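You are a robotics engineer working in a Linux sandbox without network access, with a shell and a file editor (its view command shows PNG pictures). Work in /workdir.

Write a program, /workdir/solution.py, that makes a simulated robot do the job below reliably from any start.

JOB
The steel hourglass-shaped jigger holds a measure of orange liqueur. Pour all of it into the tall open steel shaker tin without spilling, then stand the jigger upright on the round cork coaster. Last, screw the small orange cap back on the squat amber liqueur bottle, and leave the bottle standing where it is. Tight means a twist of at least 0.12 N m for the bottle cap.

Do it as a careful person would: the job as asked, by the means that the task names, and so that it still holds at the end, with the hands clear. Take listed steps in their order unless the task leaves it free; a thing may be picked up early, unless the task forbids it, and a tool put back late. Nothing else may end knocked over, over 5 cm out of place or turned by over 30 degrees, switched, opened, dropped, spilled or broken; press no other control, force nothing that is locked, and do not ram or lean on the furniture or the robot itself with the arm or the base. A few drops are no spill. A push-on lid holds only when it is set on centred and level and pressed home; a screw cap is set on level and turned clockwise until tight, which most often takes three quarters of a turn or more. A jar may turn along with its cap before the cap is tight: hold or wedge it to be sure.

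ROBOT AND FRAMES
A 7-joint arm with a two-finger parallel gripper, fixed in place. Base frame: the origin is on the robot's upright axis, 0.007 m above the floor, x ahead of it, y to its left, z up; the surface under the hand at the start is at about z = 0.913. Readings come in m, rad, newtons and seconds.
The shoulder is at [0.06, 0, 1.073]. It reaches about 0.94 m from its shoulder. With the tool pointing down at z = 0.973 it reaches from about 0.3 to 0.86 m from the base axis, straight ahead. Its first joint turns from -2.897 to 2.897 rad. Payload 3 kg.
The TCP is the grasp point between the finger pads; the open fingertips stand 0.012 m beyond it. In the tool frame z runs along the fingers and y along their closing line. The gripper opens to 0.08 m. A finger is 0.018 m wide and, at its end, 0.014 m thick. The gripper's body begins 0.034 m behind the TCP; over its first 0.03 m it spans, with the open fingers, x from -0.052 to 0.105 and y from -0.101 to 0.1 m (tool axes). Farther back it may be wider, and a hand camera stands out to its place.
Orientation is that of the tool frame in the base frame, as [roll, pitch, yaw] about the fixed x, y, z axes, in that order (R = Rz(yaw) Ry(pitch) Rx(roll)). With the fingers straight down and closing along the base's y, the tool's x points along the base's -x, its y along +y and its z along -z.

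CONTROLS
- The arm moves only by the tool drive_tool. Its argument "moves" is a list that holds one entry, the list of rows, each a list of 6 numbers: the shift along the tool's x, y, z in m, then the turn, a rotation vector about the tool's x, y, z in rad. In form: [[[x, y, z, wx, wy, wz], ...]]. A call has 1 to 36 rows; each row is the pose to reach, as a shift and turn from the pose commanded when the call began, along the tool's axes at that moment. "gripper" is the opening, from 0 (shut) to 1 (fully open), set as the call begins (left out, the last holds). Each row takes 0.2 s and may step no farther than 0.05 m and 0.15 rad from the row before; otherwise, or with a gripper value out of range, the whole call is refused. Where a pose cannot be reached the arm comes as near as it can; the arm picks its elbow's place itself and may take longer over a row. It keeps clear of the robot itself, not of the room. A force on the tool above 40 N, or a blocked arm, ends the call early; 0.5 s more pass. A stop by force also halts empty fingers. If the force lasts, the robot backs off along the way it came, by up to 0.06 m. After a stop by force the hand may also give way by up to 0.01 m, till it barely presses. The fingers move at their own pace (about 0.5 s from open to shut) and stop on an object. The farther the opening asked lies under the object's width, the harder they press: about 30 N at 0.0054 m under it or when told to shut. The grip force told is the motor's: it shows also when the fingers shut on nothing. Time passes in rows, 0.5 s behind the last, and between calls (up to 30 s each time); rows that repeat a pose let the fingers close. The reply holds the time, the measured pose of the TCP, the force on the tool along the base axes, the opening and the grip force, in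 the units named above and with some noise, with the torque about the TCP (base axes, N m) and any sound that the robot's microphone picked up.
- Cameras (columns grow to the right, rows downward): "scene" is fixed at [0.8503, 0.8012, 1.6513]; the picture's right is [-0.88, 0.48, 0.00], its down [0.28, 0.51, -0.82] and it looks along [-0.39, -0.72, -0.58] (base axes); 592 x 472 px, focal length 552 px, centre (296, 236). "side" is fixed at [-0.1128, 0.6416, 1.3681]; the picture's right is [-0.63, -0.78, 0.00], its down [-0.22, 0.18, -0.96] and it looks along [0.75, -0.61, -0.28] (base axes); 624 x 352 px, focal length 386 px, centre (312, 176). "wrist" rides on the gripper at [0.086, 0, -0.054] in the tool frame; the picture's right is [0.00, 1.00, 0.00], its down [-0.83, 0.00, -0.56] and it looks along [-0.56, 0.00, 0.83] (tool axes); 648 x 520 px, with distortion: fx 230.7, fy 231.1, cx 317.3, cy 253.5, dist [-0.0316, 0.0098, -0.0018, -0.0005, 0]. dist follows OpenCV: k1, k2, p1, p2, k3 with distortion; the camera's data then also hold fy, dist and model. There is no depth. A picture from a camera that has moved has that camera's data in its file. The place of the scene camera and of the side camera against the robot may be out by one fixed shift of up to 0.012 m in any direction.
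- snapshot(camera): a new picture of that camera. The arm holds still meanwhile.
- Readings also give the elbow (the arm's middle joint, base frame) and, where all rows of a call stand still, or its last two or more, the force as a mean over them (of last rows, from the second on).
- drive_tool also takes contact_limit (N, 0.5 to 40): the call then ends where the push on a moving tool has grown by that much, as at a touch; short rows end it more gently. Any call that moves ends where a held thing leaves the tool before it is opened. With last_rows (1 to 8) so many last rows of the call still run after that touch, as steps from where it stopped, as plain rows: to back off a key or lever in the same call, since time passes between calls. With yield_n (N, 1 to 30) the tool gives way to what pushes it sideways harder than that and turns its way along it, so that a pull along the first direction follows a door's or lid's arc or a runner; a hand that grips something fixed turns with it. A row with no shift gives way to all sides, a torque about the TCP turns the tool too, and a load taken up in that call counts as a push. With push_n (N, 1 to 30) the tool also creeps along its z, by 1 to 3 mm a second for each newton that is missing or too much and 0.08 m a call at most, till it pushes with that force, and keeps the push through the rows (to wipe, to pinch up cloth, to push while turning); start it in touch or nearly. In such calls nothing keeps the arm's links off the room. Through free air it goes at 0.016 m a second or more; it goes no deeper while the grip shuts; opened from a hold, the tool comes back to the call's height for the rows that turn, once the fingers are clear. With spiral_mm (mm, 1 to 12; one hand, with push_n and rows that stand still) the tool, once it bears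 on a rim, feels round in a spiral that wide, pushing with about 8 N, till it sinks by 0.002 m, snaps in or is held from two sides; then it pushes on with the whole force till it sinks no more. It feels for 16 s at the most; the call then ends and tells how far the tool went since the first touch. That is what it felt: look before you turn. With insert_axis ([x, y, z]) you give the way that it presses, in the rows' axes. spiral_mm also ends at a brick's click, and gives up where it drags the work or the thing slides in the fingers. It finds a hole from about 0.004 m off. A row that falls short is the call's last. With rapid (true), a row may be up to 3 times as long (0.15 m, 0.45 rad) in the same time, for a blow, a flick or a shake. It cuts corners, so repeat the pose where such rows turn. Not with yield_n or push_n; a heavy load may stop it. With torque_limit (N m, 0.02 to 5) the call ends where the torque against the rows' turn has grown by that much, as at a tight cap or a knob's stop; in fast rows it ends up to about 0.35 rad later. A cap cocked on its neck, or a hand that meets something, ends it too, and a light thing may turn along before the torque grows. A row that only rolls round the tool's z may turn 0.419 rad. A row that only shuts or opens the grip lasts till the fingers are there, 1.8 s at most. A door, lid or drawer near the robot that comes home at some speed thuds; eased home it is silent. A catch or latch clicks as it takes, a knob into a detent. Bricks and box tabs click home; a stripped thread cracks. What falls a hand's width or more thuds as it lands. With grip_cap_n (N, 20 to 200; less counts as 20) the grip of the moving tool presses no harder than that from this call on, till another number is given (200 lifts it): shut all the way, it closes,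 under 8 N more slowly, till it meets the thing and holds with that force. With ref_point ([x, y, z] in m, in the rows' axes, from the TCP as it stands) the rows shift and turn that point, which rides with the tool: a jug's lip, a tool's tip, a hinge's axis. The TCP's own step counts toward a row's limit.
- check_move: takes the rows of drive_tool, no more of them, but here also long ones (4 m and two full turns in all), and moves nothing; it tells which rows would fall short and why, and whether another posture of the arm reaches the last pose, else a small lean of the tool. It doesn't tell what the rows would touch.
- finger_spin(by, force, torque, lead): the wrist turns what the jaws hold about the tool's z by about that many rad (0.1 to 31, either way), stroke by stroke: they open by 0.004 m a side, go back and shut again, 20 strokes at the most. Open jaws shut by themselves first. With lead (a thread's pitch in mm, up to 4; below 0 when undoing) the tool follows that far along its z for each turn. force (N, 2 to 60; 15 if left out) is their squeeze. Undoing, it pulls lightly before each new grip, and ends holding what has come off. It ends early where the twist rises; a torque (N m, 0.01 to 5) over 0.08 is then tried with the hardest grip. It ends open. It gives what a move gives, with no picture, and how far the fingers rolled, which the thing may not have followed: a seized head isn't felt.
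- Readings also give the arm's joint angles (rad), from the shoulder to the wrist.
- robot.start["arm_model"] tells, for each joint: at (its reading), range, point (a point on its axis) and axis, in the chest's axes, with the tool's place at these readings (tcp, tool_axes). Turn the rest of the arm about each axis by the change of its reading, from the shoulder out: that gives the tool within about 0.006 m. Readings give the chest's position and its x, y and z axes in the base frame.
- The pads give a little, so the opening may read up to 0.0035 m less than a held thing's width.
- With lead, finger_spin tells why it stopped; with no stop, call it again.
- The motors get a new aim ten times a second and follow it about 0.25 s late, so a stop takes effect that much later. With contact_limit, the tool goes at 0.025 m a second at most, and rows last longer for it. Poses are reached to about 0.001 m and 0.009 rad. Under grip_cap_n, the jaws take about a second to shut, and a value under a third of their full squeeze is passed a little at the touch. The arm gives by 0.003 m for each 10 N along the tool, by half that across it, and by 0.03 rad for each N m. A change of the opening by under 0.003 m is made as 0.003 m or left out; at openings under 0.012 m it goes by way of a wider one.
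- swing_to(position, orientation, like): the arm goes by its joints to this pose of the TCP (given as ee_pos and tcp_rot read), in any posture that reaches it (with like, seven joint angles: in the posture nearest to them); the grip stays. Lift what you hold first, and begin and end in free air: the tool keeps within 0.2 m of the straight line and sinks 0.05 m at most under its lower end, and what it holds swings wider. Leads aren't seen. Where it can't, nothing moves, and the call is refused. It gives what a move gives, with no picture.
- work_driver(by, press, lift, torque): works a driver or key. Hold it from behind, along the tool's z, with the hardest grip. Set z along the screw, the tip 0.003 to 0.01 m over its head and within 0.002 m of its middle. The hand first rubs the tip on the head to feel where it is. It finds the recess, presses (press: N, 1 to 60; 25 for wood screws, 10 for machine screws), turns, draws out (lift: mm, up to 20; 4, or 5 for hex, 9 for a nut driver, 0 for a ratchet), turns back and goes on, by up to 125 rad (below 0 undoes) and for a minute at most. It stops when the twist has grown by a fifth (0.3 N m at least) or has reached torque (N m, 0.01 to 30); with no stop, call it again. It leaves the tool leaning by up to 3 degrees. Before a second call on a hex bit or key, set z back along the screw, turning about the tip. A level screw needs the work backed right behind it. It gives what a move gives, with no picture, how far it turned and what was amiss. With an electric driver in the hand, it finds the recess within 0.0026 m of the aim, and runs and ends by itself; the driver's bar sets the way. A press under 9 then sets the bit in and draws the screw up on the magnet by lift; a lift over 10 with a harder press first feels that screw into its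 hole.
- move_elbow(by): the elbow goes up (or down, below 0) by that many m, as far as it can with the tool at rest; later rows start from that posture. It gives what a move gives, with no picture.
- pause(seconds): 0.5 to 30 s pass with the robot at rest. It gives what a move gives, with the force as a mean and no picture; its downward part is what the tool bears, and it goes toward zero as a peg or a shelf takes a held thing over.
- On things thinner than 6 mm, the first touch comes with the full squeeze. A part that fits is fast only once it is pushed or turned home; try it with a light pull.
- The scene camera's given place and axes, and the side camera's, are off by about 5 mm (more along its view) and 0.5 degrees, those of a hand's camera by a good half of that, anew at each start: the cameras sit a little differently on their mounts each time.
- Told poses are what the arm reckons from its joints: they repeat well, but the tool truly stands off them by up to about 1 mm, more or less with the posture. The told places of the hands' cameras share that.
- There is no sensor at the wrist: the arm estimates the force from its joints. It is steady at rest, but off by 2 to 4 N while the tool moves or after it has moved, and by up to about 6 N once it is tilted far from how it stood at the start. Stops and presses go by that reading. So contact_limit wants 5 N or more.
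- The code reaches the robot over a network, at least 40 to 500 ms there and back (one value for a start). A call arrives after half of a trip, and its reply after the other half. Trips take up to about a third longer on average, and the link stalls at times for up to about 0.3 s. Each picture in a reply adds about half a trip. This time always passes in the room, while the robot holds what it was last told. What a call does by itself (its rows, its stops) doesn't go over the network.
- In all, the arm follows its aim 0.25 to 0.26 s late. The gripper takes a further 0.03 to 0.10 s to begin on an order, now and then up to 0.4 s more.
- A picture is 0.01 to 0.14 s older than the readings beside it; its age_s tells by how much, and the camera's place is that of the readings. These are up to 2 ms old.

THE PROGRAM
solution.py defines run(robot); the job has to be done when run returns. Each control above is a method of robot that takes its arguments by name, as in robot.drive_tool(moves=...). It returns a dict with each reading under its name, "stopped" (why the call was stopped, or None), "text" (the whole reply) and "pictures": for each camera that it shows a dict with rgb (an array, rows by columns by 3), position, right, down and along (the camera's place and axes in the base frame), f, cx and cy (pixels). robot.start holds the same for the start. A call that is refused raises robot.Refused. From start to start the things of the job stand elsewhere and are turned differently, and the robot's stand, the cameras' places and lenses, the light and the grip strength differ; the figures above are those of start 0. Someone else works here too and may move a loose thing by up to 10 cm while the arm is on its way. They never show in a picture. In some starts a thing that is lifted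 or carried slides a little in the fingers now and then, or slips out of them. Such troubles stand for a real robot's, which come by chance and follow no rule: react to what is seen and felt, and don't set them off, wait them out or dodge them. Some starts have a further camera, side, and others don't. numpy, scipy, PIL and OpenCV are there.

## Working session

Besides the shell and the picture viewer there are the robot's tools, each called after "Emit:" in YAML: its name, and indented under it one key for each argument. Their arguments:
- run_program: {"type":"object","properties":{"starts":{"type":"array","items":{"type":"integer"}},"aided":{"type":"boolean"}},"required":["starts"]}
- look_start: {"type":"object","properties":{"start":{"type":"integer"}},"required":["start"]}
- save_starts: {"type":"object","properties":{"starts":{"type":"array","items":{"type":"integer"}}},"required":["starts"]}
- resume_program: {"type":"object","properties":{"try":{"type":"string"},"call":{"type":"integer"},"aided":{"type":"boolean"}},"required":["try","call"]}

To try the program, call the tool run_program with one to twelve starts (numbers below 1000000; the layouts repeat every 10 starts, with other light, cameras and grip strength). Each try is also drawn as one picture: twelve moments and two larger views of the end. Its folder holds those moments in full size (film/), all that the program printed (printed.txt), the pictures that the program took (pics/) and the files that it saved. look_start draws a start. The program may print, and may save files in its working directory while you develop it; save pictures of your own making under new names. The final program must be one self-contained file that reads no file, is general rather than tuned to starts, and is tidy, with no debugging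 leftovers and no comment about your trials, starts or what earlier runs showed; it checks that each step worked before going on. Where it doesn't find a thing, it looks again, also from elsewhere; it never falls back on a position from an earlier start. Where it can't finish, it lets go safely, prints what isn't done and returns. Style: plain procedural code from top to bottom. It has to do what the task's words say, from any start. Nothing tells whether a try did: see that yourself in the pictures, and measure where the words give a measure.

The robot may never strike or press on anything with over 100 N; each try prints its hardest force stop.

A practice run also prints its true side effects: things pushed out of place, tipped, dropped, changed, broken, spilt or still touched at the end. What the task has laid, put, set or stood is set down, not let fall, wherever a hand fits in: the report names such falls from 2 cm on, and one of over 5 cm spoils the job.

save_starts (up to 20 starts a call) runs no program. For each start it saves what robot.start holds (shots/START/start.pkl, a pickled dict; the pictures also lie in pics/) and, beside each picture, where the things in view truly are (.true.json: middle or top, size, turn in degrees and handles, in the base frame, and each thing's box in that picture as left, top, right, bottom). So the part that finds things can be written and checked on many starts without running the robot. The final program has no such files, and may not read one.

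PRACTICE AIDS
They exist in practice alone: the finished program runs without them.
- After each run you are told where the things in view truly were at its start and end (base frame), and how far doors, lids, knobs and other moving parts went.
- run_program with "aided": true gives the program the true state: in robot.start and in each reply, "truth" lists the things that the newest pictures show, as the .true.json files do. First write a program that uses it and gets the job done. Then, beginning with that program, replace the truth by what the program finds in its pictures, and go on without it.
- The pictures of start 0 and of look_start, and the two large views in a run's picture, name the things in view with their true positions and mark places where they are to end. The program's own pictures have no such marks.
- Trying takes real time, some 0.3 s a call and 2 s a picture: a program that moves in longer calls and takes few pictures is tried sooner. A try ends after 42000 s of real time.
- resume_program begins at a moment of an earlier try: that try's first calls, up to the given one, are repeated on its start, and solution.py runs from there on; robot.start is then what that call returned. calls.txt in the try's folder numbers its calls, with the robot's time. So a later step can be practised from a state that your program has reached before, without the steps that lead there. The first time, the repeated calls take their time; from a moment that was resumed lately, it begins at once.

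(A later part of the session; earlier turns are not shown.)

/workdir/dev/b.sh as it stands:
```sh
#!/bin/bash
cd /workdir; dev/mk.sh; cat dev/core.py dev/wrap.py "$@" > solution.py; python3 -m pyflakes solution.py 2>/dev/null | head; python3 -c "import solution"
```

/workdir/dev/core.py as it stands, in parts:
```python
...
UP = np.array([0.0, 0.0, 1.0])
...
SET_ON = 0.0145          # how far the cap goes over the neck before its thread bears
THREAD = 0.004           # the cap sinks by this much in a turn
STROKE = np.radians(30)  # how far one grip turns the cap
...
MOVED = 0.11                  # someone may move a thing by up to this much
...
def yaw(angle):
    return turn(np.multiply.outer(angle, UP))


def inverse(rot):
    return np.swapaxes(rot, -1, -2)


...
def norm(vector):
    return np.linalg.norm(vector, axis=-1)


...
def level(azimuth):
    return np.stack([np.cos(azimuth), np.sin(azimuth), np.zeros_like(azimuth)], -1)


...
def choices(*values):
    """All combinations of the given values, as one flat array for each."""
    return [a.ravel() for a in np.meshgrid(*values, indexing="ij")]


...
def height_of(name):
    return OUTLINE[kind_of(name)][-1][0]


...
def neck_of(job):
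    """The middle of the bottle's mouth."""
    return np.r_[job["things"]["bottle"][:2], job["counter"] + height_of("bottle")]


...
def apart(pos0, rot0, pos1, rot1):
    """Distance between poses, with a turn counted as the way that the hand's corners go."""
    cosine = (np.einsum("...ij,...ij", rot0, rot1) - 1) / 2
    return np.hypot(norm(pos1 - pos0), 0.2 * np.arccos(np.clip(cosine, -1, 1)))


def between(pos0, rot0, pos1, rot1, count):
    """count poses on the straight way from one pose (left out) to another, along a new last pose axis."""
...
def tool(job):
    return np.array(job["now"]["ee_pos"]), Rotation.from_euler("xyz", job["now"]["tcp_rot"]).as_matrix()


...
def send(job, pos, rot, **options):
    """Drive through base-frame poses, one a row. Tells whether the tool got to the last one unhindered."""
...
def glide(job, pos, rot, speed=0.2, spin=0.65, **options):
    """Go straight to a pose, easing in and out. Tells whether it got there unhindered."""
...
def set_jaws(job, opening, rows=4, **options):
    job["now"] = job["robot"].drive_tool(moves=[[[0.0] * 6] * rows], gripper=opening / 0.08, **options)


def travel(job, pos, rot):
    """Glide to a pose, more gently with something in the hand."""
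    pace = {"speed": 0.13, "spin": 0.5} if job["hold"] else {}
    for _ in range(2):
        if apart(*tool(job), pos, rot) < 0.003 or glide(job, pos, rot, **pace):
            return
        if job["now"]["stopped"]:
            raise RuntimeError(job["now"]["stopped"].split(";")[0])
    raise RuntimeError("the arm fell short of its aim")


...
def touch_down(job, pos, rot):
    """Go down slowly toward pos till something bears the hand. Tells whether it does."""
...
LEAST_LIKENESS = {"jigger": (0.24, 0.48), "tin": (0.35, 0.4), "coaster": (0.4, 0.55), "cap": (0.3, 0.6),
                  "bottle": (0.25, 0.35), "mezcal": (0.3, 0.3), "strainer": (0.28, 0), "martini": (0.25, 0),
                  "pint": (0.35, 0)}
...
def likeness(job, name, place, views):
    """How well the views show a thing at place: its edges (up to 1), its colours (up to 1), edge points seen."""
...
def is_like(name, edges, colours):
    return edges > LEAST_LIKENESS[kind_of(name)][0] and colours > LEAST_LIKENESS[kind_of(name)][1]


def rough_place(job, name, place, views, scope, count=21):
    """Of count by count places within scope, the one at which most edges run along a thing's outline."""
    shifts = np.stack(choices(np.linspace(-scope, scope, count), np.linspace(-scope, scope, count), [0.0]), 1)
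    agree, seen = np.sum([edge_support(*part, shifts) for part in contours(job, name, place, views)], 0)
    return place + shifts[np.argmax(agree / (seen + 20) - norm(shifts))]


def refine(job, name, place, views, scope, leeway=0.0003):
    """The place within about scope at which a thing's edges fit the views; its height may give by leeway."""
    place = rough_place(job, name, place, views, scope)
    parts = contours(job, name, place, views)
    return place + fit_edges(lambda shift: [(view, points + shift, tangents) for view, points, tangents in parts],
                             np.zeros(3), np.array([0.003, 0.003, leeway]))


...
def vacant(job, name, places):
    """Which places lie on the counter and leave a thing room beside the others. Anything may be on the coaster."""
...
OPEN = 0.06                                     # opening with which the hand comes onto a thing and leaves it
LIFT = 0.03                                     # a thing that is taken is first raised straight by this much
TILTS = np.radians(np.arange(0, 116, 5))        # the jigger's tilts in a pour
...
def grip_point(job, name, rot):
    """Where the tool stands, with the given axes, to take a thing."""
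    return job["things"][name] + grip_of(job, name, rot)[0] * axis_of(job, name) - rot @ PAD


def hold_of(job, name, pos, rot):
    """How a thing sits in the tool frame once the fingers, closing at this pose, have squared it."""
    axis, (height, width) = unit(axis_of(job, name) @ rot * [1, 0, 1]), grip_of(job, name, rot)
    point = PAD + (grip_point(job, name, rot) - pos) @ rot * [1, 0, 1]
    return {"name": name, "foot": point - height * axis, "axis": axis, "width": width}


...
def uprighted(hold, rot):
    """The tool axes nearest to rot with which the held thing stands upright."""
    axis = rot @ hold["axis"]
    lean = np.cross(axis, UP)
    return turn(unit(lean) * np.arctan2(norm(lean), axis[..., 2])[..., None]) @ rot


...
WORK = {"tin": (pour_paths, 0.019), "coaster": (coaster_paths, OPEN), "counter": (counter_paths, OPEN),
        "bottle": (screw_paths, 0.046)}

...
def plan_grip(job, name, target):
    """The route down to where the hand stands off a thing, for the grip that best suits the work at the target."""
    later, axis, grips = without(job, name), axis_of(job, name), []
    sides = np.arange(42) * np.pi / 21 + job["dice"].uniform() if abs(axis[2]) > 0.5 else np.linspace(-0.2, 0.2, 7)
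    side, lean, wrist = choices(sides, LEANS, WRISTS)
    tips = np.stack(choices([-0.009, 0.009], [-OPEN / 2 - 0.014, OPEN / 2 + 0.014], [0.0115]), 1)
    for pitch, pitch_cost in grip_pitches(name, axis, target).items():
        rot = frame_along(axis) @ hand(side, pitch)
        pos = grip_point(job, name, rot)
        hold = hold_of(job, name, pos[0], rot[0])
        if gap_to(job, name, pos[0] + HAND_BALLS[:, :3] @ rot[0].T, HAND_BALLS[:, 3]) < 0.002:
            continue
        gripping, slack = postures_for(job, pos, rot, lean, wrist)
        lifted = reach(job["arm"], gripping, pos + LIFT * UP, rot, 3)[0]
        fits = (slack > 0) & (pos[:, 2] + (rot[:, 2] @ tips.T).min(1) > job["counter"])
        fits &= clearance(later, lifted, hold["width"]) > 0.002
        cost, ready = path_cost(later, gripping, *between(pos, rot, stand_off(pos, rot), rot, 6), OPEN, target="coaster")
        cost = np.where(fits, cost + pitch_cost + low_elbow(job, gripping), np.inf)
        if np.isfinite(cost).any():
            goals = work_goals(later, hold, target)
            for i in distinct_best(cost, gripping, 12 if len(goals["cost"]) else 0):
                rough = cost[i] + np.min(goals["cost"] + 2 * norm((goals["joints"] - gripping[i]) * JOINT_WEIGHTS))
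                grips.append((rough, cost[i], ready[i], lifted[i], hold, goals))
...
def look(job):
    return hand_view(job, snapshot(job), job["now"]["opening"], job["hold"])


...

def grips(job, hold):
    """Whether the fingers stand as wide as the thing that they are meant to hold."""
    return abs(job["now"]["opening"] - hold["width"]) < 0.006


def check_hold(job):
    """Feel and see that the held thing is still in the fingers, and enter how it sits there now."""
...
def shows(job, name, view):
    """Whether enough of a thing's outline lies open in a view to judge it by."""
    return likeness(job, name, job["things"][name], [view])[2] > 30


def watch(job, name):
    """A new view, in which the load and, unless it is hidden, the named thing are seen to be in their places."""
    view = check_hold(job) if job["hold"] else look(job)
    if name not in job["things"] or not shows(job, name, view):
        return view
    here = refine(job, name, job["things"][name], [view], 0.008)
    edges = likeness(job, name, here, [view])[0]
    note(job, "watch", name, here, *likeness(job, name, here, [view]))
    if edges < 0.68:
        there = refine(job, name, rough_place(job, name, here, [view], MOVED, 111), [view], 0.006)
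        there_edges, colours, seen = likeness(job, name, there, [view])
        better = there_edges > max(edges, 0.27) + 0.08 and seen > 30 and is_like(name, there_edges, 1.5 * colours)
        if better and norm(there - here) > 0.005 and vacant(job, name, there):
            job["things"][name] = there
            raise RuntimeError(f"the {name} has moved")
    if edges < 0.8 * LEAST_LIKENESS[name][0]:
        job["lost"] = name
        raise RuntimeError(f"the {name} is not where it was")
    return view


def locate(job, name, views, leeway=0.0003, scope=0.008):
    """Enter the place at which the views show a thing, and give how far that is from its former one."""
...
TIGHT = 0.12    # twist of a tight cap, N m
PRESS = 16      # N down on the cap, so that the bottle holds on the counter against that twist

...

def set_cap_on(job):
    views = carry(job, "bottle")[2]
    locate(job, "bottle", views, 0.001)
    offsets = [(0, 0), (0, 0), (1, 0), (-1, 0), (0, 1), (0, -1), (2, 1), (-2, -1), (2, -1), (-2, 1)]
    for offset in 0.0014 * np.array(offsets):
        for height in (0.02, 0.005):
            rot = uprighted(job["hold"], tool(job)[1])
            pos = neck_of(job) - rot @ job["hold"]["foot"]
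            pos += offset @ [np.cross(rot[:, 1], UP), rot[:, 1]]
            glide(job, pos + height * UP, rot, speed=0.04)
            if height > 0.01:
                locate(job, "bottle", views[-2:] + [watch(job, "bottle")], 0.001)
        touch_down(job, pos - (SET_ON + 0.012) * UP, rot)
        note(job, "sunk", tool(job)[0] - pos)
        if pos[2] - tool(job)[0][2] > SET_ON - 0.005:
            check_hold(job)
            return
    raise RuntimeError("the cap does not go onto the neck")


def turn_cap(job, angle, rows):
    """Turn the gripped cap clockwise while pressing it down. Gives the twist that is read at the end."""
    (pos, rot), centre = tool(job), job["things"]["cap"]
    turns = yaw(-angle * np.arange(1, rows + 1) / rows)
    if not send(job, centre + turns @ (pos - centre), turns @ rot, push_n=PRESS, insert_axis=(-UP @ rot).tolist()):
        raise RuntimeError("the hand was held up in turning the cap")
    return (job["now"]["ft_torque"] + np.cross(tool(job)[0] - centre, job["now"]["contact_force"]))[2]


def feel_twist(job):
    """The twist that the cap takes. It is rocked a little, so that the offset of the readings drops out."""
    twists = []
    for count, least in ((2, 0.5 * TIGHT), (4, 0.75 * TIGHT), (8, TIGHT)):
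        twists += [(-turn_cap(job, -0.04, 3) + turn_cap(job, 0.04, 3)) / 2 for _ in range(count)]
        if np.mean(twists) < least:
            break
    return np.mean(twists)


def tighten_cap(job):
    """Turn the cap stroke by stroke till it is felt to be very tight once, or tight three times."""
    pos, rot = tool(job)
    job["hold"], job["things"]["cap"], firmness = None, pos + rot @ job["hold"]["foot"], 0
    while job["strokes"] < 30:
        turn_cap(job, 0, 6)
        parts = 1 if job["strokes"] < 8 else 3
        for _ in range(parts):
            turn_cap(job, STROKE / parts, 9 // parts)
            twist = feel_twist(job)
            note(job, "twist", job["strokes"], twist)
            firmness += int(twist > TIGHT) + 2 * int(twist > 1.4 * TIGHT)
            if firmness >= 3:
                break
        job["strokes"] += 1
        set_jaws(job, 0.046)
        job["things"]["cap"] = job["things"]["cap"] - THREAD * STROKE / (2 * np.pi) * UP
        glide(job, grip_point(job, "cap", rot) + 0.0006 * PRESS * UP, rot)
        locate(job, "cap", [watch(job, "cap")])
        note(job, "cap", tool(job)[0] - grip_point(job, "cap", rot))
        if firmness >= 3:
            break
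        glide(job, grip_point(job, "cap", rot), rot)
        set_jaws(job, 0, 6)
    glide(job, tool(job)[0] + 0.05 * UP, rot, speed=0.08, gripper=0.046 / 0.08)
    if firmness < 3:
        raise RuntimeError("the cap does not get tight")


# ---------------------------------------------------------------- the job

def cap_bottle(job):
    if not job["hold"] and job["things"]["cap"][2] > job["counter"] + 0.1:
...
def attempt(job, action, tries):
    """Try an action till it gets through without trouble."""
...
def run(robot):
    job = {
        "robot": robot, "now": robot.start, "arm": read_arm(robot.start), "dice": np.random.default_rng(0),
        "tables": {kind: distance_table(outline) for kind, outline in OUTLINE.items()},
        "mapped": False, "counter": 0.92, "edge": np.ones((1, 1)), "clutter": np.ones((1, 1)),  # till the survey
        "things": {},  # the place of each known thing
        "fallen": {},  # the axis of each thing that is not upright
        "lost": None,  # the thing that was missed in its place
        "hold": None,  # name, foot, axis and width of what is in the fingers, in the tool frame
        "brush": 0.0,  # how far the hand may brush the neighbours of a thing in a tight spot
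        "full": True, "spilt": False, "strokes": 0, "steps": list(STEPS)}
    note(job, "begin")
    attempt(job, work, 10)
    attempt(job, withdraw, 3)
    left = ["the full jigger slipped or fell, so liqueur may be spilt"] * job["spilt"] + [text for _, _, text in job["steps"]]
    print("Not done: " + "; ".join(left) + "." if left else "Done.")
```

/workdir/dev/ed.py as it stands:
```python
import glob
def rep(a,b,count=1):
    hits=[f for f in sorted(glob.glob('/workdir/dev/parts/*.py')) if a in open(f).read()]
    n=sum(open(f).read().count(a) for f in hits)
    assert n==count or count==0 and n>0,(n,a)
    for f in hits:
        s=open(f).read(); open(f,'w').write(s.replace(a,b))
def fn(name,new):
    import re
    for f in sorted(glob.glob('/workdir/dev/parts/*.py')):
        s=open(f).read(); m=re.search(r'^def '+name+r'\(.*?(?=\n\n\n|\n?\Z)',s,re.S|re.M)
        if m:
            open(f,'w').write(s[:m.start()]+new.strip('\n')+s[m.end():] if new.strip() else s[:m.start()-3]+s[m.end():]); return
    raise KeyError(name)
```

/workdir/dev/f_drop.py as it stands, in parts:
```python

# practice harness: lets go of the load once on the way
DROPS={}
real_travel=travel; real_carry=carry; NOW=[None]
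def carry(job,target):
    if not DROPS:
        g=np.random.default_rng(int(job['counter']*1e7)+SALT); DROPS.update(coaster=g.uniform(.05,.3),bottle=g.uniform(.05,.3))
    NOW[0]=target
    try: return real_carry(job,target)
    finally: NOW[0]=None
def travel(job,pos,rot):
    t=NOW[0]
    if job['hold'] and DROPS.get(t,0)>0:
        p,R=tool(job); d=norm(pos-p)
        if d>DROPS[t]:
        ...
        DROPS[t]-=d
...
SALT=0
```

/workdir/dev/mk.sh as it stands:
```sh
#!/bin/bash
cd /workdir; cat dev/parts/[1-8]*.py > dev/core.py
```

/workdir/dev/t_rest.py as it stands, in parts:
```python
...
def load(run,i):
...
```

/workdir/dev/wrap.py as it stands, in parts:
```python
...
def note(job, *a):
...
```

```bash
cd /workdir/dev; export OMP_NUM_THREADS=1 OPENBLAS_NUM_THREADS=1; cat > p.py <<'E'
from ed import *
rep('''    left = ["the full jigger slipped or fell, so liqueur may be spilt"] * job["spilt"] + [text for _, _, text in job["steps"]]
''','''    left = [text for _, _, text in job["steps"]]
    if job["spilt"]:
        left.append("the full jigger slipped or fell, so liqueur may be spilt")
''')
fn('grips','''
def grips(job, hold):
    """Whether the fingers squeeze, and stand as wide as the thing that they are meant to hold."""
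    return abs(job["now"]["opening"] - hold["width"]) < 0.006 and job["now"]["grasp_force"] > 3
''')
rep('''def hold_of(job''','''def finger_height(job, pos, rot):
    """How far the open fingertips stand over the counter, or over the coaster where that is under them."""
    corners = np.stack(choices([-0.009, 0.009], [-OPEN / 2 - 0.014, OPEN / 2 + 0.014], [0.0115]), 1)
    corners = pos[..., None, :] + corners @ inverse(rot)
    ground = job["counter"]
    if "coaster" in job["things"]:
        ground += height_of("coaster") * (norm((corners - job["things"]["coaster"])[..., :2]) < 0.053)
    return (corners[..., 2] - ground).min(-1)


def hold_of(job''')
rep('''    tips = np.stack(choices([-0.009, 0.009], [-OPEN / 2 - 0.014, OPEN / 2 + 0.014], [0.0115]), 1)
''','')
rep('''(pos[:, 2] + (rot[:, 2] @ tips.T).min(1) > job["counter"])''','''(finger_height(job, pos, rot) > -0.003)''')
rep('''        pos = grip_point(job, name, rot)
        if not glide(''','''        pos = grip_point(job, name, rot)
        pos += max(0, 0.0015 - finger_height(job, pos, rot)) * UP
        if not glide(''')
rep('''        travel(job, pos, rot)
        views.append(watch(job, name))
    return views''','''        for pose in zip(*between(*tool(job), pos, rot, int(apart(*tool(job), pos, rot) / 0.1) + 1)):
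            travel(job, *pose)
            views.append(watch(job, name))
    return views''')
fn('watch','''
def watch(job, name):
    """A new view, in which the load and, unless it is hidden, the named thing are seen to be in their places."""
    view = check_hold(job) if job["hold"] else look(job)
    if name not in job["things"] or not shows(job, name, view):
        return view
    here = refine(job, name, job["things"][name], [view], 0.008)
    edges, colours, _ = likeness(job, name, here, [view])
    note(job, "watch", name, here, *likeness(job, name, here, [view]))
    if edges > 0.68 or colours > 0.85 and norm(view["pos"] - here) > 0.4:
        return view
    there = refine(job, name, rough_place(job, name, here, [view], MOVED, 111), [view], 0.006)
    edges_there, colours, seen = likeness(job, name, there, [view])
    better = edges_there > max(edges, 0.27) + 0.08 and seen > 30 and is_like(name, edges_there, 1.5 * colours)
    if better and norm(there - here) > 0.005 and vacant(job, name, there):
        job["things"][name] = there
        raise RuntimeError(f"the {name} has moved")
    if edges < 0.8 * LEAST_LIKENESS[name][0]:
        job["lost"] = name
        raise RuntimeError(f"the {name} is not where it was")
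    return view
''')
fn('set_cap_on','''
def set_cap_on(job):
    """Lower the level cap onto the neck. Where it lands on the rim, try again on a widening spiral."""
    views = carry(job, "bottle")[2]
    locate(job, "bottle", views, 0.001)
    for count in range(30):
        offset = np.sqrt(count) * np.array([0.0013, 0.0009]) * level(2.4 * (count - 1))[:2]
        for height in (0.02, 0.005):
            rot = uprighted(job["hold"], tool(job)[1])
            pos = neck_of(job) - rot @ job["hold"]["foot"] + offset @ [np.cross(rot[:, 1], UP), rot[:, 1]]
            glide(job, pos + height * UP, rot, speed=0.04)
            if height > 0.01:
                view = watch(job, "bottle")
                if not count:
                    locate(job, "bottle", views[-2:] + [view], 0.001)
        touch_down(job, pos - (SET_ON + 0.012) * UP, rot)
        note(job, "sunk", tool(job)[0] - pos)
        if pos[2] - tool(job)[0][2] > SET_ON - 0.005:
            check_hold(job)
            return
    raise RuntimeError("the cap does not go onto the neck")
''')
fn('turn_cap','''
def turn_cap(job, angle, rows, press):
    """Turn the gripped cap clockwise while pressing it down. Gives the twist that is read at the end."""
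    (pos, rot), centre = tool(job), job["things"]["cap"]
    turns = yaw(-angle * np.arange(1, rows + 1) / rows)
    if not send(job, centre + turns @ (pos - centre), turns @ rot, push_n=press, insert_axis=(-UP @ rot).tolist()):
        raise RuntimeError("the hand was held up in turning the cap")
    return (job["now"]["ft_torque"] + np.cross(tool(job)[0] - centre, job["now"]["contact_force"]))[2]
''')
rep('def feel_twist(job):','def feel_twist(job, press):')
rep('(-turn_cap(job, -0.04, 3) + turn_cap(job, 0.04, 3))','(-turn_cap(job, -0.04, 3, press) + turn_cap(job, 0.04, 3, press))')
fn('tighten_cap','''
def tighten_cap(job):
    """Turn the cap stroke by stroke till it is felt to be very tight once, or tight three times."""
    pos, rot = tool(job)
    job["things"]["cap"], job["hold"] = pos + rot @ job["hold"]["foot"], None
    press, firmness = PRESS, 0
    while job["strokes"] < 30:
        turn_cap(job, 0, 6, press)
        parts = 1 if job["strokes"] < 8 else 3
        for _ in range(parts):
            turn_cap(job, STROKE / parts, 9 // parts, press)
            twist = feel_twist(job, press)
            note(job, "twist", job["strokes"], twist)
            firmness += int(twist > TIGHT) + 2 * int(twist > 1.4 * TIGHT)
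            if firmness >= 3:
                break
        job["strokes"] += 1
        set_jaws(job, REGRIP)
        job["things"]["cap"] = job["things"]["cap"] - THREAD * STROKE / (2 * np.pi) * UP
        glide(job, grip_point(job, "cap", rot) + 0.01 * UP, rot)
        locate(job, "cap", [watch(job, "cap")])
        note(job, "cap", tool(job)[0] - grip_point(job, "cap", rot))
        if firmness >= 3:
            break
        glide(job, grip_point(job, "cap", rot), rot)
        press = min(30, PRESS + job["now"]["contact_force"][2])  # on top of what the free hand reads
        set_jaws(job, 0, 6)
    set_jaws(job, REGRIP)
    glide(job, tool(job)[0] + 0.05 * UP, rot, speed=0.08)
    if firmness < 3:
        raise RuntimeError("the cap does not get tight")
''')
rep('"bottle": (screw_paths, 0.046)','"bottle": (screw_paths, REGRIP)')
rep('''LIFT = 0.03  ''','''REGRIP = 0.046                                  # opening between the strokes on the cap
LIFT = 0.03  ''')
rep('PRESS = 16 ','PRESS = 18 ')
rep('attempt(job, work, 10)','attempt(job, work, 12)')
E
python3 p.py; sed -i 's/^SALT=0/SALT=1/' f_drop.py; ./b.sh dev/f_drop.py; python3 - <<'E'
from data import *
G=[]
for run in sorted(glob.glob('../runs/030_*')+glob.glob('../runs/029_*')+glob.glob('../runs/024_*')):
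    LOG,NOTES=pickle.load(open(run+'/log.pkl','rb'))
    g=[l[3]['now']['grasp_force'] for l in LOG if l[3] and l[3]['hold']]; print(run[8:],min(g),max(g),end=' | ')
E
```

```text
024_start70 35.1 36.7 | 024_start71 36.4 37.4 | 024_start72 31.4 32.6 | 024_start73 37.4 38.6 | 024_start74 35.7 36.4 | 024_start75 35.5 36.6 | 024_start76 38.5 39.3 | 024_start77 37.3 38.5 | 024_start78 38.4 39.7 | 024_start79 30.2 32.3 | 024_start80 35.5 36.6 | 024_start81 35.1 36.4 | 029_start82 32.5 33.5 | 029_start83 37.5 38.4 | 029_start84 32.4 33.5 | 029_start85 29.3 30.6 | 029_start86 40.4 41.5 | 029_start87 39.2 40.6 | 029_start88 34.2 35.5 | 029_start89 40.5 41.7 | 029_start90 37.5 38.4 | 029_start91 34.3 35.8 | 029_start92 31.4 32.4 | 029_start93 35.3 36.4 | 030_start60 35.9 36.5 | 030_start62 33.3 34.8 | 030_start64 30.3 31.4 | 030_start65 0.0 41.7 | 030_start67 36.6 37.6 | 030_start68 39.3 40.7 | 030_start73 37.4 38.3 | 030_start91 34.5 35.8 | 
```

```bash
cd /workdir && ls dev dev/parts && cat dev/b.sh dev/mk.sh && wc -l dev/parts/* solution.py && cat dev/wrap.py dev/f_drop.py
```

```text
dev:
b.sh
cal.py
calib.py
calls.py
core.py
data.py
e1.py
e2.py
e3.py
e4.py
e5.py
e6.py
e7.py
e8.py
ed.py
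f_cock.py
f_drop.py
f_move.py
f_rim.py
fall.py
fing.py
jobs.pkl
lay.py
lib0.py
m.py
mk.sh
mkjobs.py
old
ov.py
ov_scene_0.png
ov_scene_12.png
ov_scene_16.png
ov_scene_4.png
ov_scene_8.png
ov_side_0.png
ov_side_12.png
ov_side_16.png
ov_side_4.png
ov_side_8.png
ov_wrist_0.png
ov_wrist_12.png
ov_wrist_16.png
ov_wrist_4.png
ov_wrist_8.png
ovl.py
p.py
parts
stats.py
t1.py
t2.py
t3.py
t4.py
t5.py
t6.py
t_bias.py
t_col.py
t_dbg.py
t_find.py
t_fing.py
t_hold.py
t_lay.py
t_lip.py
t_make.py
t_miss.py
t_neck.py
t_plan.py
t_prof.py
t_rand.py
t_rest.py
t_rest2.py
t_rest3.py
t_sight.py
t_watch.py
t_watch2.py
t_why.py
t_z.py
tj.py
v_at.py
v_call.py
v_fall.py
v_hold.py
why.sh
wrap.py
z.png
z.py
z2.png

dev/parts:
10_head.py
20_arm.py
30_move.py
40_see.py
50_find.py
60_plan.py
70_look.py
80_job.py
85_run.py
#!/bin/bash
cd /workdir; dev/mk.sh; cat dev/core.py dev/wrap.py "$@" > solution.py; python3 -m pyflakes solution.py 2>/dev/null | head; python3 -c "import solution"
#!/bin/bash
cd /workdir; cat dev/parts/[1-8]*.py > dev/core.py
    30 dev/parts/10_head.py
   251 dev/parts/20_arm.py
    91 dev/parts/30_move.py
   134 dev/parts/40_see.py
   339 dev/parts/50_find.py
   350 dev/parts/60_plan.py
   199 dev/parts/70_look.py
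   253 dev/parts/80_job.py
    83 dev/parts/85_run.py
  1793 solution.py
  3523 total


# ================================================================ development logging
import pickle, time, traceback
np.set_printoptions(precision=4, suppress=True, linewidth=200)
LOG, NOTES, TRUE = [], [], {}
TRUE_NAMES={'jigger':'jigger','shaker tin':'tin','coaster':'coaster','orange liqueur bottle':'bottle','mezcal bottle':'mezcal','bottle cap':'cap','shaker strainer top':'strainer'}
def note(job, *a):
    if a[0]=='begin': job['robot'].job=job
    NOTES.append((len(LOG), a))
    with open('notes.txt','a') as f: print(len(LOG)-1, f"t={job['now']['time_s']:.0f}", *[fmt(x) for x in a], true_of(a), file=f)
def fmt(x):
    if isinstance(x,(float,np.floating)): return f'{x:.4f}'.rstrip('0') if abs(x)<0.1 else f'{x:.2f}'
    if isinstance(x,(tuple,list)): return '('+' '.join(fmt(y) for y in x)+')'
    return str(x)
def true_of(a):
    if a[0]=='cap' and 'cap' in TRUE: return f"TRUE {TRUE['cap']['centre']} {TRUE['bottle']['yaw']} rel {(TRUE['cap']['yaw']-TRUE['bottle']['yaw'])%360} tilt {TRUE['cap']['tilt']}"
    if len(a)>1 and isinstance(a[1],str) and a[1] in TRUE and a[0] in('watch','shift','hold'): t=TRUE[a[1]]; return f"TRUE {t.get('centre',t.get('top'))} {t.get('tilt')}"
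    return ''
class Logged:
    def __init__(s, robot): s.robot=robot; s.start=robot.start; s.Refused=robot.Refused; LOG.append(('start',{},robot.start,None)); s.job=None
    def __getattr__(s, name):
        def call(**k):
            try: r=getattr(s.robot,name)(**k)
            except s.Refused as e:
                LOG.append((name,k,{'refused':str(e)},None)); note(s.job,'REFUSED',name,str(e)[:150]); raise
            st=None
            if name=='snapshot' and s.job: st=pickle.loads(pickle.dumps({a:b for a,b in s.job.items() if a not in('robot','steps','tables','picture','bare','edge','clutter')})); st.update({a:s.job[a] for a in('bare','edge','clutter') if a in s.job})
            for t in r.get('truth',[]) if name=='snapshot' else []:
                if t['name'] in TRUE_NAMES: TRUE[TRUE_NAMES[t['name']]]=t
            LOG.append((name,k,r,st))
            if r.get('stopped'): note(s.job,'STOPPED',r['stopped'])
            return r
        return call
def new_job(robot):
    return {"robot": robot, "now": robot.start, "arm": read_arm(robot.start) if 'arm_model' in robot.start else None, "things": {}, "counter": 0.92, "hold": None, "full": True, "mapped": False, "fallen": {}, "strokes": 0, "dice": np.random.default_rng(0), "clutter": np.ones((1, 1)), "edge": np.ones((1, 1)), "lost": None, "brush": 0.0,
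           "tables": {kind: distance_table(outline) for kind, outline in OUTLINE.items()}}
real_run=run
def run(robot):
    robot=Logged(robot)
    try: real_run(robot)
    except Exception: print(traceback.format_exc()[-600:])
    pickle.dump((LOG,NOTES),open('log.pkl','wb'))

# practice harness: lets go of the load once on the way
DROPS={}
real_travel=travel; real_carry=carry; NOW=[None]
def carry(job,target):
    if not DROPS:
        g=np.random.default_rng(int(job['counter']*1e7)+SALT); DROPS.update(coaster=g.uniform(.05,.3),bottle=g.uniform(.05,.3))
    NOW[0]=target
    try: return real_carry(job,target)
    finally: NOW[0]=None
def travel(job,pos,rot):
    t=NOW[0]
    if job['hold'] and DROPS.get(t,0)>0:
        p,R=tool(job); d=norm(pos-p)
        if d>DROPS[t]:
            s=DROPS[t]/d; DROPS[t]=0; real_travel(job,p+s*(pos-p),R@turn(s*turn_vector(R.T@rot)))
            set_jaws(job,0.07,3); set_jaws(job,0,6); note(job,'DROPPED',tool(job)[0]); raise RuntimeError('practice drop')
        DROPS[t]-=d
    return real_travel(job,pos,rot)
SALT=1
```

```bash
cd /workdir && cat dev/parts/10_head* dev/parts/20_arm* dev/parts/30_move*
```

```text
"""Pour the jigger into the shaker tin, stand it on the coaster, and cap the liqueur bottle.

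Every thing on the counter is a solid of revolution of known outline. The hand camera finds
them, paths are checked against them with a model of the arm, and each step is looked at or
felt before the next one begins. A thing's place is the middle of its foot, in the base frame.
"""
import cv2
import numpy as np
from scipy import ndimage
from scipy.optimize import least_squares
from scipy.spatial.transform import Rotation

UP = np.array([0.0, 0.0, 1.0])
CELL = 0.0035  # the room is mapped on a level grid of this pitch
GRID = np.dstack(np.meshgrid(np.arange(-0.45, 1.2, CELL), np.arange(-0.7, 1.15, CELL), 0.0))

# Outlines as (height, radius), from the foot up.
OUTLINE = {
    "jigger": [(0, 0.021), (0.0775, 0.0075), (0.1217, 0.0224)],
    "tin": [(0, 0.0303), (0.07, 0.0385), (0.115, 0.0418), (0.14, 0.043), (0.166, 0.0435)],
    "coaster": [(0, 0.05), (0.006, 0.05)],
    "cap": [(0, 0.015), (0.0234, 0.015)],
    "bottle": [(0, 0.046), (0.115, 0.048), (0.135, 0.046), (0.15, 0.042), (0.16, 0.036), (0.17, 0.023),
               (0.177, 0.0143), (0.193, 0.0143), (0.194, 0.0125), (0.218, 0.0125)],
    "mezcal": [(0, 0.037), (0.21, 0.038), (0.235, 0.034), (0.25, 0.025), (0.265, 0.015), (0.355, 0.016),
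               (0.415, 0.028)],
    "strainer": [(0, 0.0465), (0.043, 0.044), (0.056, 0.028), (0.097, 0.029)],
    "martini": [(0, 0.036), (0.005, 0.036), (0.012, 0.01), (0.088, 0.01), (0.165, 0.055)],
    "pint": [(0, 0.03), (0.15, 0.0425)],
}
SET_ON = 0.0145          # how far the cap goes over the neck before its thread bears
THREAD = 0.004           # the cap sinks by this much in a turn
STROKE = np.radians(30)  # how far one grip turns the cap

# The hand as balls (x, y, z, radius) in the tool frame: body, camera, box and wrist.
HAND_BALLS = np.array(
    [(0, y, -0.054, 0.022) for y in np.linspace(-0.081, 0.081, 11)]
    + [(0, y, -0.078, 0.028) for y in np.linspace(-0.077, 0.077, 7)]
    + [(0, y, -0.103, 0.034) for y in np.linspace(-0.073, 0.073, 5)]
    + [(x, y, -0.044, 0.012) for x in (-0.008, 0.008) for y in (-0.091, 0.091)]
    + [(0.095, 0, -0.067, 0.023), (0.058, 0, -0.086, 0.014), (-0.033, 0, -0.062, 0.031)]
    + [(0, 0, -0.135, 0.052), (0, 0, -0.18, 0.055), (0, 0, -0.235, 0.058), (0, -0.065, -0.125, 0.034)])
FINGER_BALLS = np.array([(0, 0.007, 0.003, 0.011), (0, 0.012, -0.011, 0.012), (0, 0.016, -0.026, 0.014)])
# The forearm as balls (along it from the wrist, along the wrist's hinge, radius).
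FOREARM_BALLS = np.array([(0, 0, 0.058), (0, 0.075, 0.06), (-0.07, 0.085, 0.042), (-0.13, 0.07, 0.042),
                          (-0.19, 0.025, 0.06), (-0.25, 0, 0.062), (-0.31, 0, 0.064)])
MAST = (-0.174, 0.175, 0.03)  # x, y and radius of the mast on the robot's stand
CRUISE = 0.5                  # at this height over the counter the hand is above everything
STRETCHED = 0.467             # the elbow's angle in the stretched arm
CLUTTER = 0.07                # height allowed for the small things that have no outline here
FAR = 0.08                    # gaps wider than this all count as wide
MOVED = 0.11                  # someone may move a thing by up to this much


# ---------------------------------------------------------------- geometry

def turn(vector):
    return Rotation.from_rotvec(np.reshape(vector, (-1, 3))).as_matrix().reshape(np.shape(vector)[:-1] + (3, 3))


def turn_vector(rot):
    return Rotation.from_matrix(np.reshape(rot, (-1, 3, 3))).as_rotvec().reshape(np.shape(rot)[:-2] + (3,))


def yaw(angle):
    return turn(np.multiply.outer(angle, UP))


def inverse(rot):
    return np.swapaxes(rot, -1, -2)


def apply(rot, vector):
    return np.einsum("...ij,...j->...i", rot, vector)


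def norm(vector):
    return np.linalg.norm(vector, axis=-1)


def unit(vector):
    return vector / (norm(vector)[..., None] + 1e-12)


def angle_between(rot0, rot1):
    return norm(turn_vector(inverse(rot0) @ rot1))


def level(azimuth):
    return np.stack([np.cos(azimuth), np.sin(azimuth), np.zeros_like(azimuth)], -1)


def hand(azimuth, pitch, roll=0.0):
    """Tool axes for fingers that point along azimuth, pitch below level; with roll 0 the camera is on top."""
    tip = turn(np.multiply.outer(np.add(pitch, np.pi / 2), [0, 1.0, 0]))
    return yaw(azimuth) @ tip @ yaw(np.add(roll, np.pi))


def frame_along(axis):
    """Axes whose z is the given one, and whose x points down if z is level."""
    side = unit(np.cross(axis, [0.001, 0.0007, -1]))
    return np.stack([np.cross(side, axis), side, axis], 1)


def choices(*values):
    """All combinations of the given values, as one flat array for each."""
    return [a.ravel() for a in np.meshgrid(*values, indexing="ij")]


def kind_of(name):
    return name.split()[0]


def height_of(name):
    return OUTLINE[kind_of(name)][-1][0]


def axis_of(job, name):
    return job["fallen"].get(name, UP)


def neck_of(job):
    """The middle of the bottle's mouth."""
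    return np.r_[job["things"]["bottle"][:2], job["counter"] + height_of("bottle")]


def cap_seat(job):
    """The place of the cap on the bottle after the strokes made so far."""
    return neck_of(job) - (SET_ON + THREAD * job["strokes"] * STROKE / (2 * np.pi)) * UP


def bearing(job, point):
    offset = np.asarray(point) - job["arm"]["points"][0]
    return np.arctan2(offset[..., 1], offset[..., 0])


def on_map(layer, points):
    cells = np.clip((points[..., :2] - GRID[0, 0, :2]) / CELL + 0.5, 0, np.array(layer.shape[::-1]) - 1).astype(np.int32)
    return layer[cells[..., 1], cells[..., 0]]


def apart(pos0, rot0, pos1, rot1):
    """Distance between poses, with a turn counted as the way that the hand's corners go."""
    cosine = (np.einsum("...ij,...ij", rot0, rot1) - 1) / 2
    return np.hypot(norm(pos1 - pos0), 0.2 * np.arccos(np.clip(cosine, -1, 1)))


def between(pos0, rot0, pos1, rot1, count):
    """count poses on the straight way from one pose (left out) to another, along a new last pose axis."""
    share = (1 - np.cos(np.pi * np.arange(1, count + 1)[:, None] / count)) / 2
    pos = pos0[..., None, :] + share * (pos1 - pos0)[..., None, :]
    rot = rot0[..., None, :, :] @ turn(share * turn_vector(inverse(rot0) @ rot1)[..., None, :])
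    shape = np.broadcast_shapes(pos.shape[:-1], rot.shape[:-2])
    return np.broadcast_to(pos, shape + (3,)), np.broadcast_to(rot, shape + (3, 3))


# ---------------------------------------------------------------- model of the arm

def read_arm(start):
    model = start["arm_model"]
    chest, frame = np.array(start["chest position"]), np.array(start["chest axes"])
    axes = unit(np.array(model["axis"]) @ frame)
    return {"at": np.array(model["at"]), "range": np.array(model["range"]).T, "axes": axes,
            "cross": np.cross(np.eye(3), axes[:, None]), "points": np.array(model["point"]) @ frame + chest,
            "tcp": np.array(model["tcp"]) @ frame + chest,
            "rot": turn(turn_vector((np.array(model["tool_axes"]) @ frame).T))}


def forward(arm, joints):
    """Tool pose, and a point and the axis of each joint, for any array of postures."""
    rot, shift, points, axes = np.eye(3), np.zeros(joints.shape[:-1] + (3,)), [], []
    for j in range(7):
        points.append(rot @ arm["points"][j] + shift)
        angle, cross = (joints[..., j] - arm["at"][j])[..., None, None], arm["cross"][j]
        rot = rot @ (np.eye(3) + np.sin(angle) * cross + (1 - np.cos(angle)) * (cross @ cross))
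        axes.append(rot @ arm["axes"][j])
        shift = points[-1] - rot @ arm["points"][j]
    return rot @ arm["tcp"] + shift, rot @ arm["rot"], np.stack(points, -2), np.stack(axes, -2)


def reach(arm, joints, pos, rot, rounds):
    """Nearest postures for the given poses, and their slack to the joint limits (below 0: out of reach)."""
    for i in range(rounds + 1):
        tcp, axes_now, points, axes = forward(arm, joints)
        off = rot @ inverse(axes_now)
        sine = (off - inverse(off))[..., [2, 0, 1], [1, 2, 0]]
        angle = np.arctan2(norm(sine), np.einsum("...ii", off) - 1)
        miss = np.concatenate([pos - tcp, 0.3 * angle[..., None] * unit(sine)], -1)
        if i == rounds:
            break
        jac = np.concatenate([np.cross(axes, tcp[..., None, :] - points), 0.3 * axes], -1)
        step = (jac @ np.linalg.solve(inverse(jac) @ jac + 2e-5 * np.eye(6), miss[..., None]))[..., 0]
        joints = np.clip(joints + step / np.maximum(1, np.abs(step).max(-1, keepdims=True) / 0.25), *arm["range"])
    slack = np.minimum(joints - arm["range"][0], arm["range"][1] - joints).min(-1)
    slack = np.minimum(slack, 0.043 + 0.7 * np.maximum(0, joints[..., 3] - STRETCHED) ** 2)
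    return joints, np.where(norm(miss) < 0.002, slack, -1.0)


def follow(arm, joints, pos, rot):
    """Postures along paths (candidates by poses), as the arm takes them, and each path's least slack."""
    joints = np.broadcast_to(joints, (len(pos), 7))
    postures, least = [], np.full(len(pos), np.inf)
    for i in range(pos.shape[1]):
        joints, slack = reach(arm, joints, pos[:, i], rot[:, i], 3)
        postures.append(joints)
        least = np.minimum(least, slack)
    return np.stack(postures, 1), least


def postures_for(job, pos, rot, lean=0.0, wrist=0.0):
    """Postures for the given poses, the elbow leaning sideways by about lean, the forearm rolled by about wrist."""
    toward = bearing(job, pos - 0.2 * rot[..., 2])
    joints = np.zeros(np.shape(toward) + (7,)) + [0, 0.4, 0, 1.7, 0, 0.7, 0]
    joints[..., 0], joints[..., 2], joints[..., 4] = toward - 0.85 * lean, lean, wrist
    twist = inverse(forward(job["arm"], joints)[1]) @ rot
    angle = np.arctan2(twist[..., 1, 0] - twist[..., 0, 1], twist[..., 0, 0] + twist[..., 1, 1])
    middle = job["arm"]["range"][:, 6].mean()
    joints[..., 6] = (angle - middle + np.pi) % (2 * np.pi) - np.pi + middle
    return reach(job["arm"], joints, pos, rot, 22)


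def distance_table(outline):
    """Distance to a solid of revolution, by millimetres of height and of radius."""
    heights, radii = np.array(outline).T
    z, r = np.mgrid[-160:600, 0:240] / 1000
    inside = r <= np.interp(z, heights, radii, -1, -1)
    return (ndimage.distance_transform_edt(~inside) - ndimage.distance_transform_edt(inside)) / 1000


def gap_to(job, name, centres, radii):
    """Least gap between a thing and a set of balls, for any array of such sets."""
    table, place = job["tables"][kind_of(name)], job["things"][name]
    if name in job["fallen"]:
        centres = place + (centres - place) @ frame_along(job["fallen"][name])
    x, y, z = (np.subtract(centres[..., i], place[i], dtype=np.float32) for i in range(3))
    row = np.clip(z * 1000 + 160.5, 0, table.shape[0] - 1).astype(np.int32)
    column = np.minimum(np.sqrt(x * x + y * y) * 1000 + 0.5, table.shape[1] - 1).astype(np.int32)
    return (table.take(row * table.shape[1] + column) - radii).min(-1)


def hand_balls(pos, rot, opening, load=None):
    finger = FINGER_BALLS + [0, opening / 2, 0, 0]
    balls = np.vstack([HAND_BALLS, finger, finger * [1, -1, 1, 1]] + ([] if load is None else [load]))
    return pos[..., None, :] + balls[:, :3] @ inverse(rot), balls[:, 3]


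def clearance(job, joints, opening, load=None, target=None):
    """Least gap between the arm, with the balls of its load, and the room, for any array of postures.

    The fingers and the load may touch the counter and the target. In a tight spot things may be brushed.
    """
    pos, rot, points, axes = forward(job["arm"], joints)
    centres, radii = hand_balls(pos, rot, opening, load)
    forearm = points[..., 5:6, :] + FOREARM_BALLS[:, :2] @ axes[..., 4:6, :]
    elbow = points[..., 3:4, :] + np.array([[-0.055], [0.055]]) * axes[..., 3:4, :]
    centres = np.concatenate([elbow, forearm, centres], -2)
    radii = np.concatenate([[0.07, 0.07], FOREARM_BALLS[:, 2], radii])
    body = 2 + len(FOREARM_BALLS) + len(HAND_BALLS)
    gap = (centres[..., :body, 2] - radii[:body]).min(-1) - job["counter"] + 0.008
    gap = np.minimum(gap, (norm(centres[..., :2] - MAST[:2]) - radii).min(-1) - MAST[2])
    clutter = np.hypot(on_map(job["clutter"], centres), np.maximum(0, centres[..., 2] - job["counter"] - CLUTTER))
    gap = np.minimum(gap, np.maximum(0.005, (clutter - radii).min(-1)))
    for name in job["things"]:
        count = body if name == target else len(radii)
        gap = np.minimum(gap, gap_to(job, name, centres[..., :count, :], radii[:count]) + job["brush"])
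    return np.minimum(gap, FAR)


def strain(slack, gap):
    """Cost of coming near the joint limits or near the room; infinite where it cannot be."""
    cost = 2 * np.maximum(0, 1 - slack / 0.3) ** 2 + 3 * np.maximum(0, 1 - slack / 0.15) ** 2
    cost = cost + 6 * np.maximum(0, 1 - gap / 0.03) ** 2 + 3 * (FAR - gap)
    return np.where((slack > 0.05) & (gap > 0.003), cost, np.inf)


def path_cost(job, joints, pos, rot, opening, load=None, target=None):
    """Strain along each of the paths, and the postures at their ends."""
    postures, slack = follow(job["arm"], joints, pos, rot)
    gap = np.zeros(len(pos))
    gap[slack > 0] = clearance(job, postures[slack > 0], opening, load, target).min(1)
    return strain(slack, gap), postures[:, -1]


# ---------------------------------------------------------------- moving

def tool(job):
    return np.array(job["now"]["ee_pos"]), Rotation.from_euler("xyz", job["now"]["tcp_rot"]).as_matrix()


def joints_now(job):
    return np.array(job["now"]["joint angles"])


def send(job, pos, rot, **options):
    """Drive through base-frame poses, one a row. Tells whether the tool got to the last one unhindered."""
    pos0, rot0 = tool(job)
    rows = np.hstack([(pos - pos0) @ rot0, turn_vector(rot0.T @ rot)])
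    job["now"] = job["robot"].drive_tool(moves=[rows.tolist()], **options)
    pos1, rot1 = tool(job)
    return not job["now"]["stopped"] and norm(pos1 - pos[-1]) < 0.01 and angle_between(rot1, rot[-1]) < 0.08


def glide(job, pos, rot, speed=0.2, spin=0.65, **options):
    """Go straight to a pose, easing in and out. Tells whether it got there unhindered."""
    while True:
        pos0, rot0 = tool(job)
        twist = turn_vector(rot0.T @ rot)
        rows = max(norm(pos - pos0) / speed, norm(twist) / spin) / 0.2 * np.pi / 2
        parts = int(rows / 34) + 1
        count = int(rows / parts) + 2
        share = (1 - np.cos(np.pi * np.minimum(np.arange(1, count + 2) / count, 1)))[:, None] / 2 / parts
        if not send(job, pos0 + share * (pos - pos0), rot0 @ turn(share * twist), **options):
            return False
        if parts == 1:
            return True


def set_jaws(job, opening, rows=4, **options):
    job["now"] = job["robot"].drive_tool(moves=[[[0.0] * 6] * rows], gripper=opening / 0.08, **options)


def travel(job, pos, rot):
    """Glide to a pose, more gently with something in the hand."""
    pace = {"speed": 0.13, "spin": 0.5} if job["hold"] else {}
    for _ in range(2):
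        if apart(*tool(job), pos, rot) < 0.003 or glide(job, pos, rot, **pace):
            return
        if job["now"]["stopped"]:
            raise RuntimeError(job["now"]["stopped"].split(";")[0])
    raise RuntimeError("the arm fell short of its aim")


def strayed(job, posture):
    """Whether the arm has put its elbow or its wrist clearly elsewhere than in the posture."""
    elbows = forward(job["arm"], np.array([joints_now(job), posture]))[2][:, 3]
    return norm(elbows[0] - elbows[1]) > 0.05 or np.abs(joints_now(job) - posture)[3:].max() > 0.25


def swing(job, joints):
    """Change to another posture at cruising height, in short swings that stay over everything."""
    arm, start = job["arm"], joints_now(job)
    count = int(np.max(np.abs(joints - start) * [1, 1, 1, 1, 1, 1, 0.5]) / 0.7) + 1
    way = np.linspace(start, joints, count + 1)
    pos, rot = forward(arm, way)[:2]
    for extra in (0.0, 0.05, 0.1, 0.15):
        pos[1:-1, 2] = np.maximum(pos[1:-1, 2], job["counter"] + CRUISE + extra)
        stretch = norm(pos - 0.21 * rot[..., 2] - arm["points"][1])[1:-1, None]
        pos[1:-1] -= 1.5 * np.maximum(0, stretch - 0.7) * level(bearing(job, pos[1:-1]))
        way = reach(arm, way, pos, rot, 10)[0]
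        gaps = clearance(job, np.linspace(way[:-1], way[1:], 12, axis=1).reshape(-1, 7), job["now"]["opening"])
        if gaps.min() >= 0.8 * min(gaps[0], gaps[-1], 0.04):
            break
    else:
        raise RuntimeError("there is no clear way across")
    for posture in way[1:]:
        pos, rot = forward(arm, posture)[:2]
        try:
            job["now"] = job["robot"].swing_to(position=pos.tolist(), like=posture.tolist(),
                                               orientation=Rotation.from_matrix(rot).as_euler("xyz").tolist())
        except job["robot"].Refused:
            travel(job, pos, rot)


def touch_down(job, pos, rot):
    """Go down slowly toward pos till something bears the hand. Tells whether it does."""
    for _ in range(6):
        height = tool(job)[0][2]
        if glide(job, pos, rot, speed=0.012, contact_limit=6):
            return False
        if height - tool(job)[0][2] < 0.0008:
            break
    return True
```

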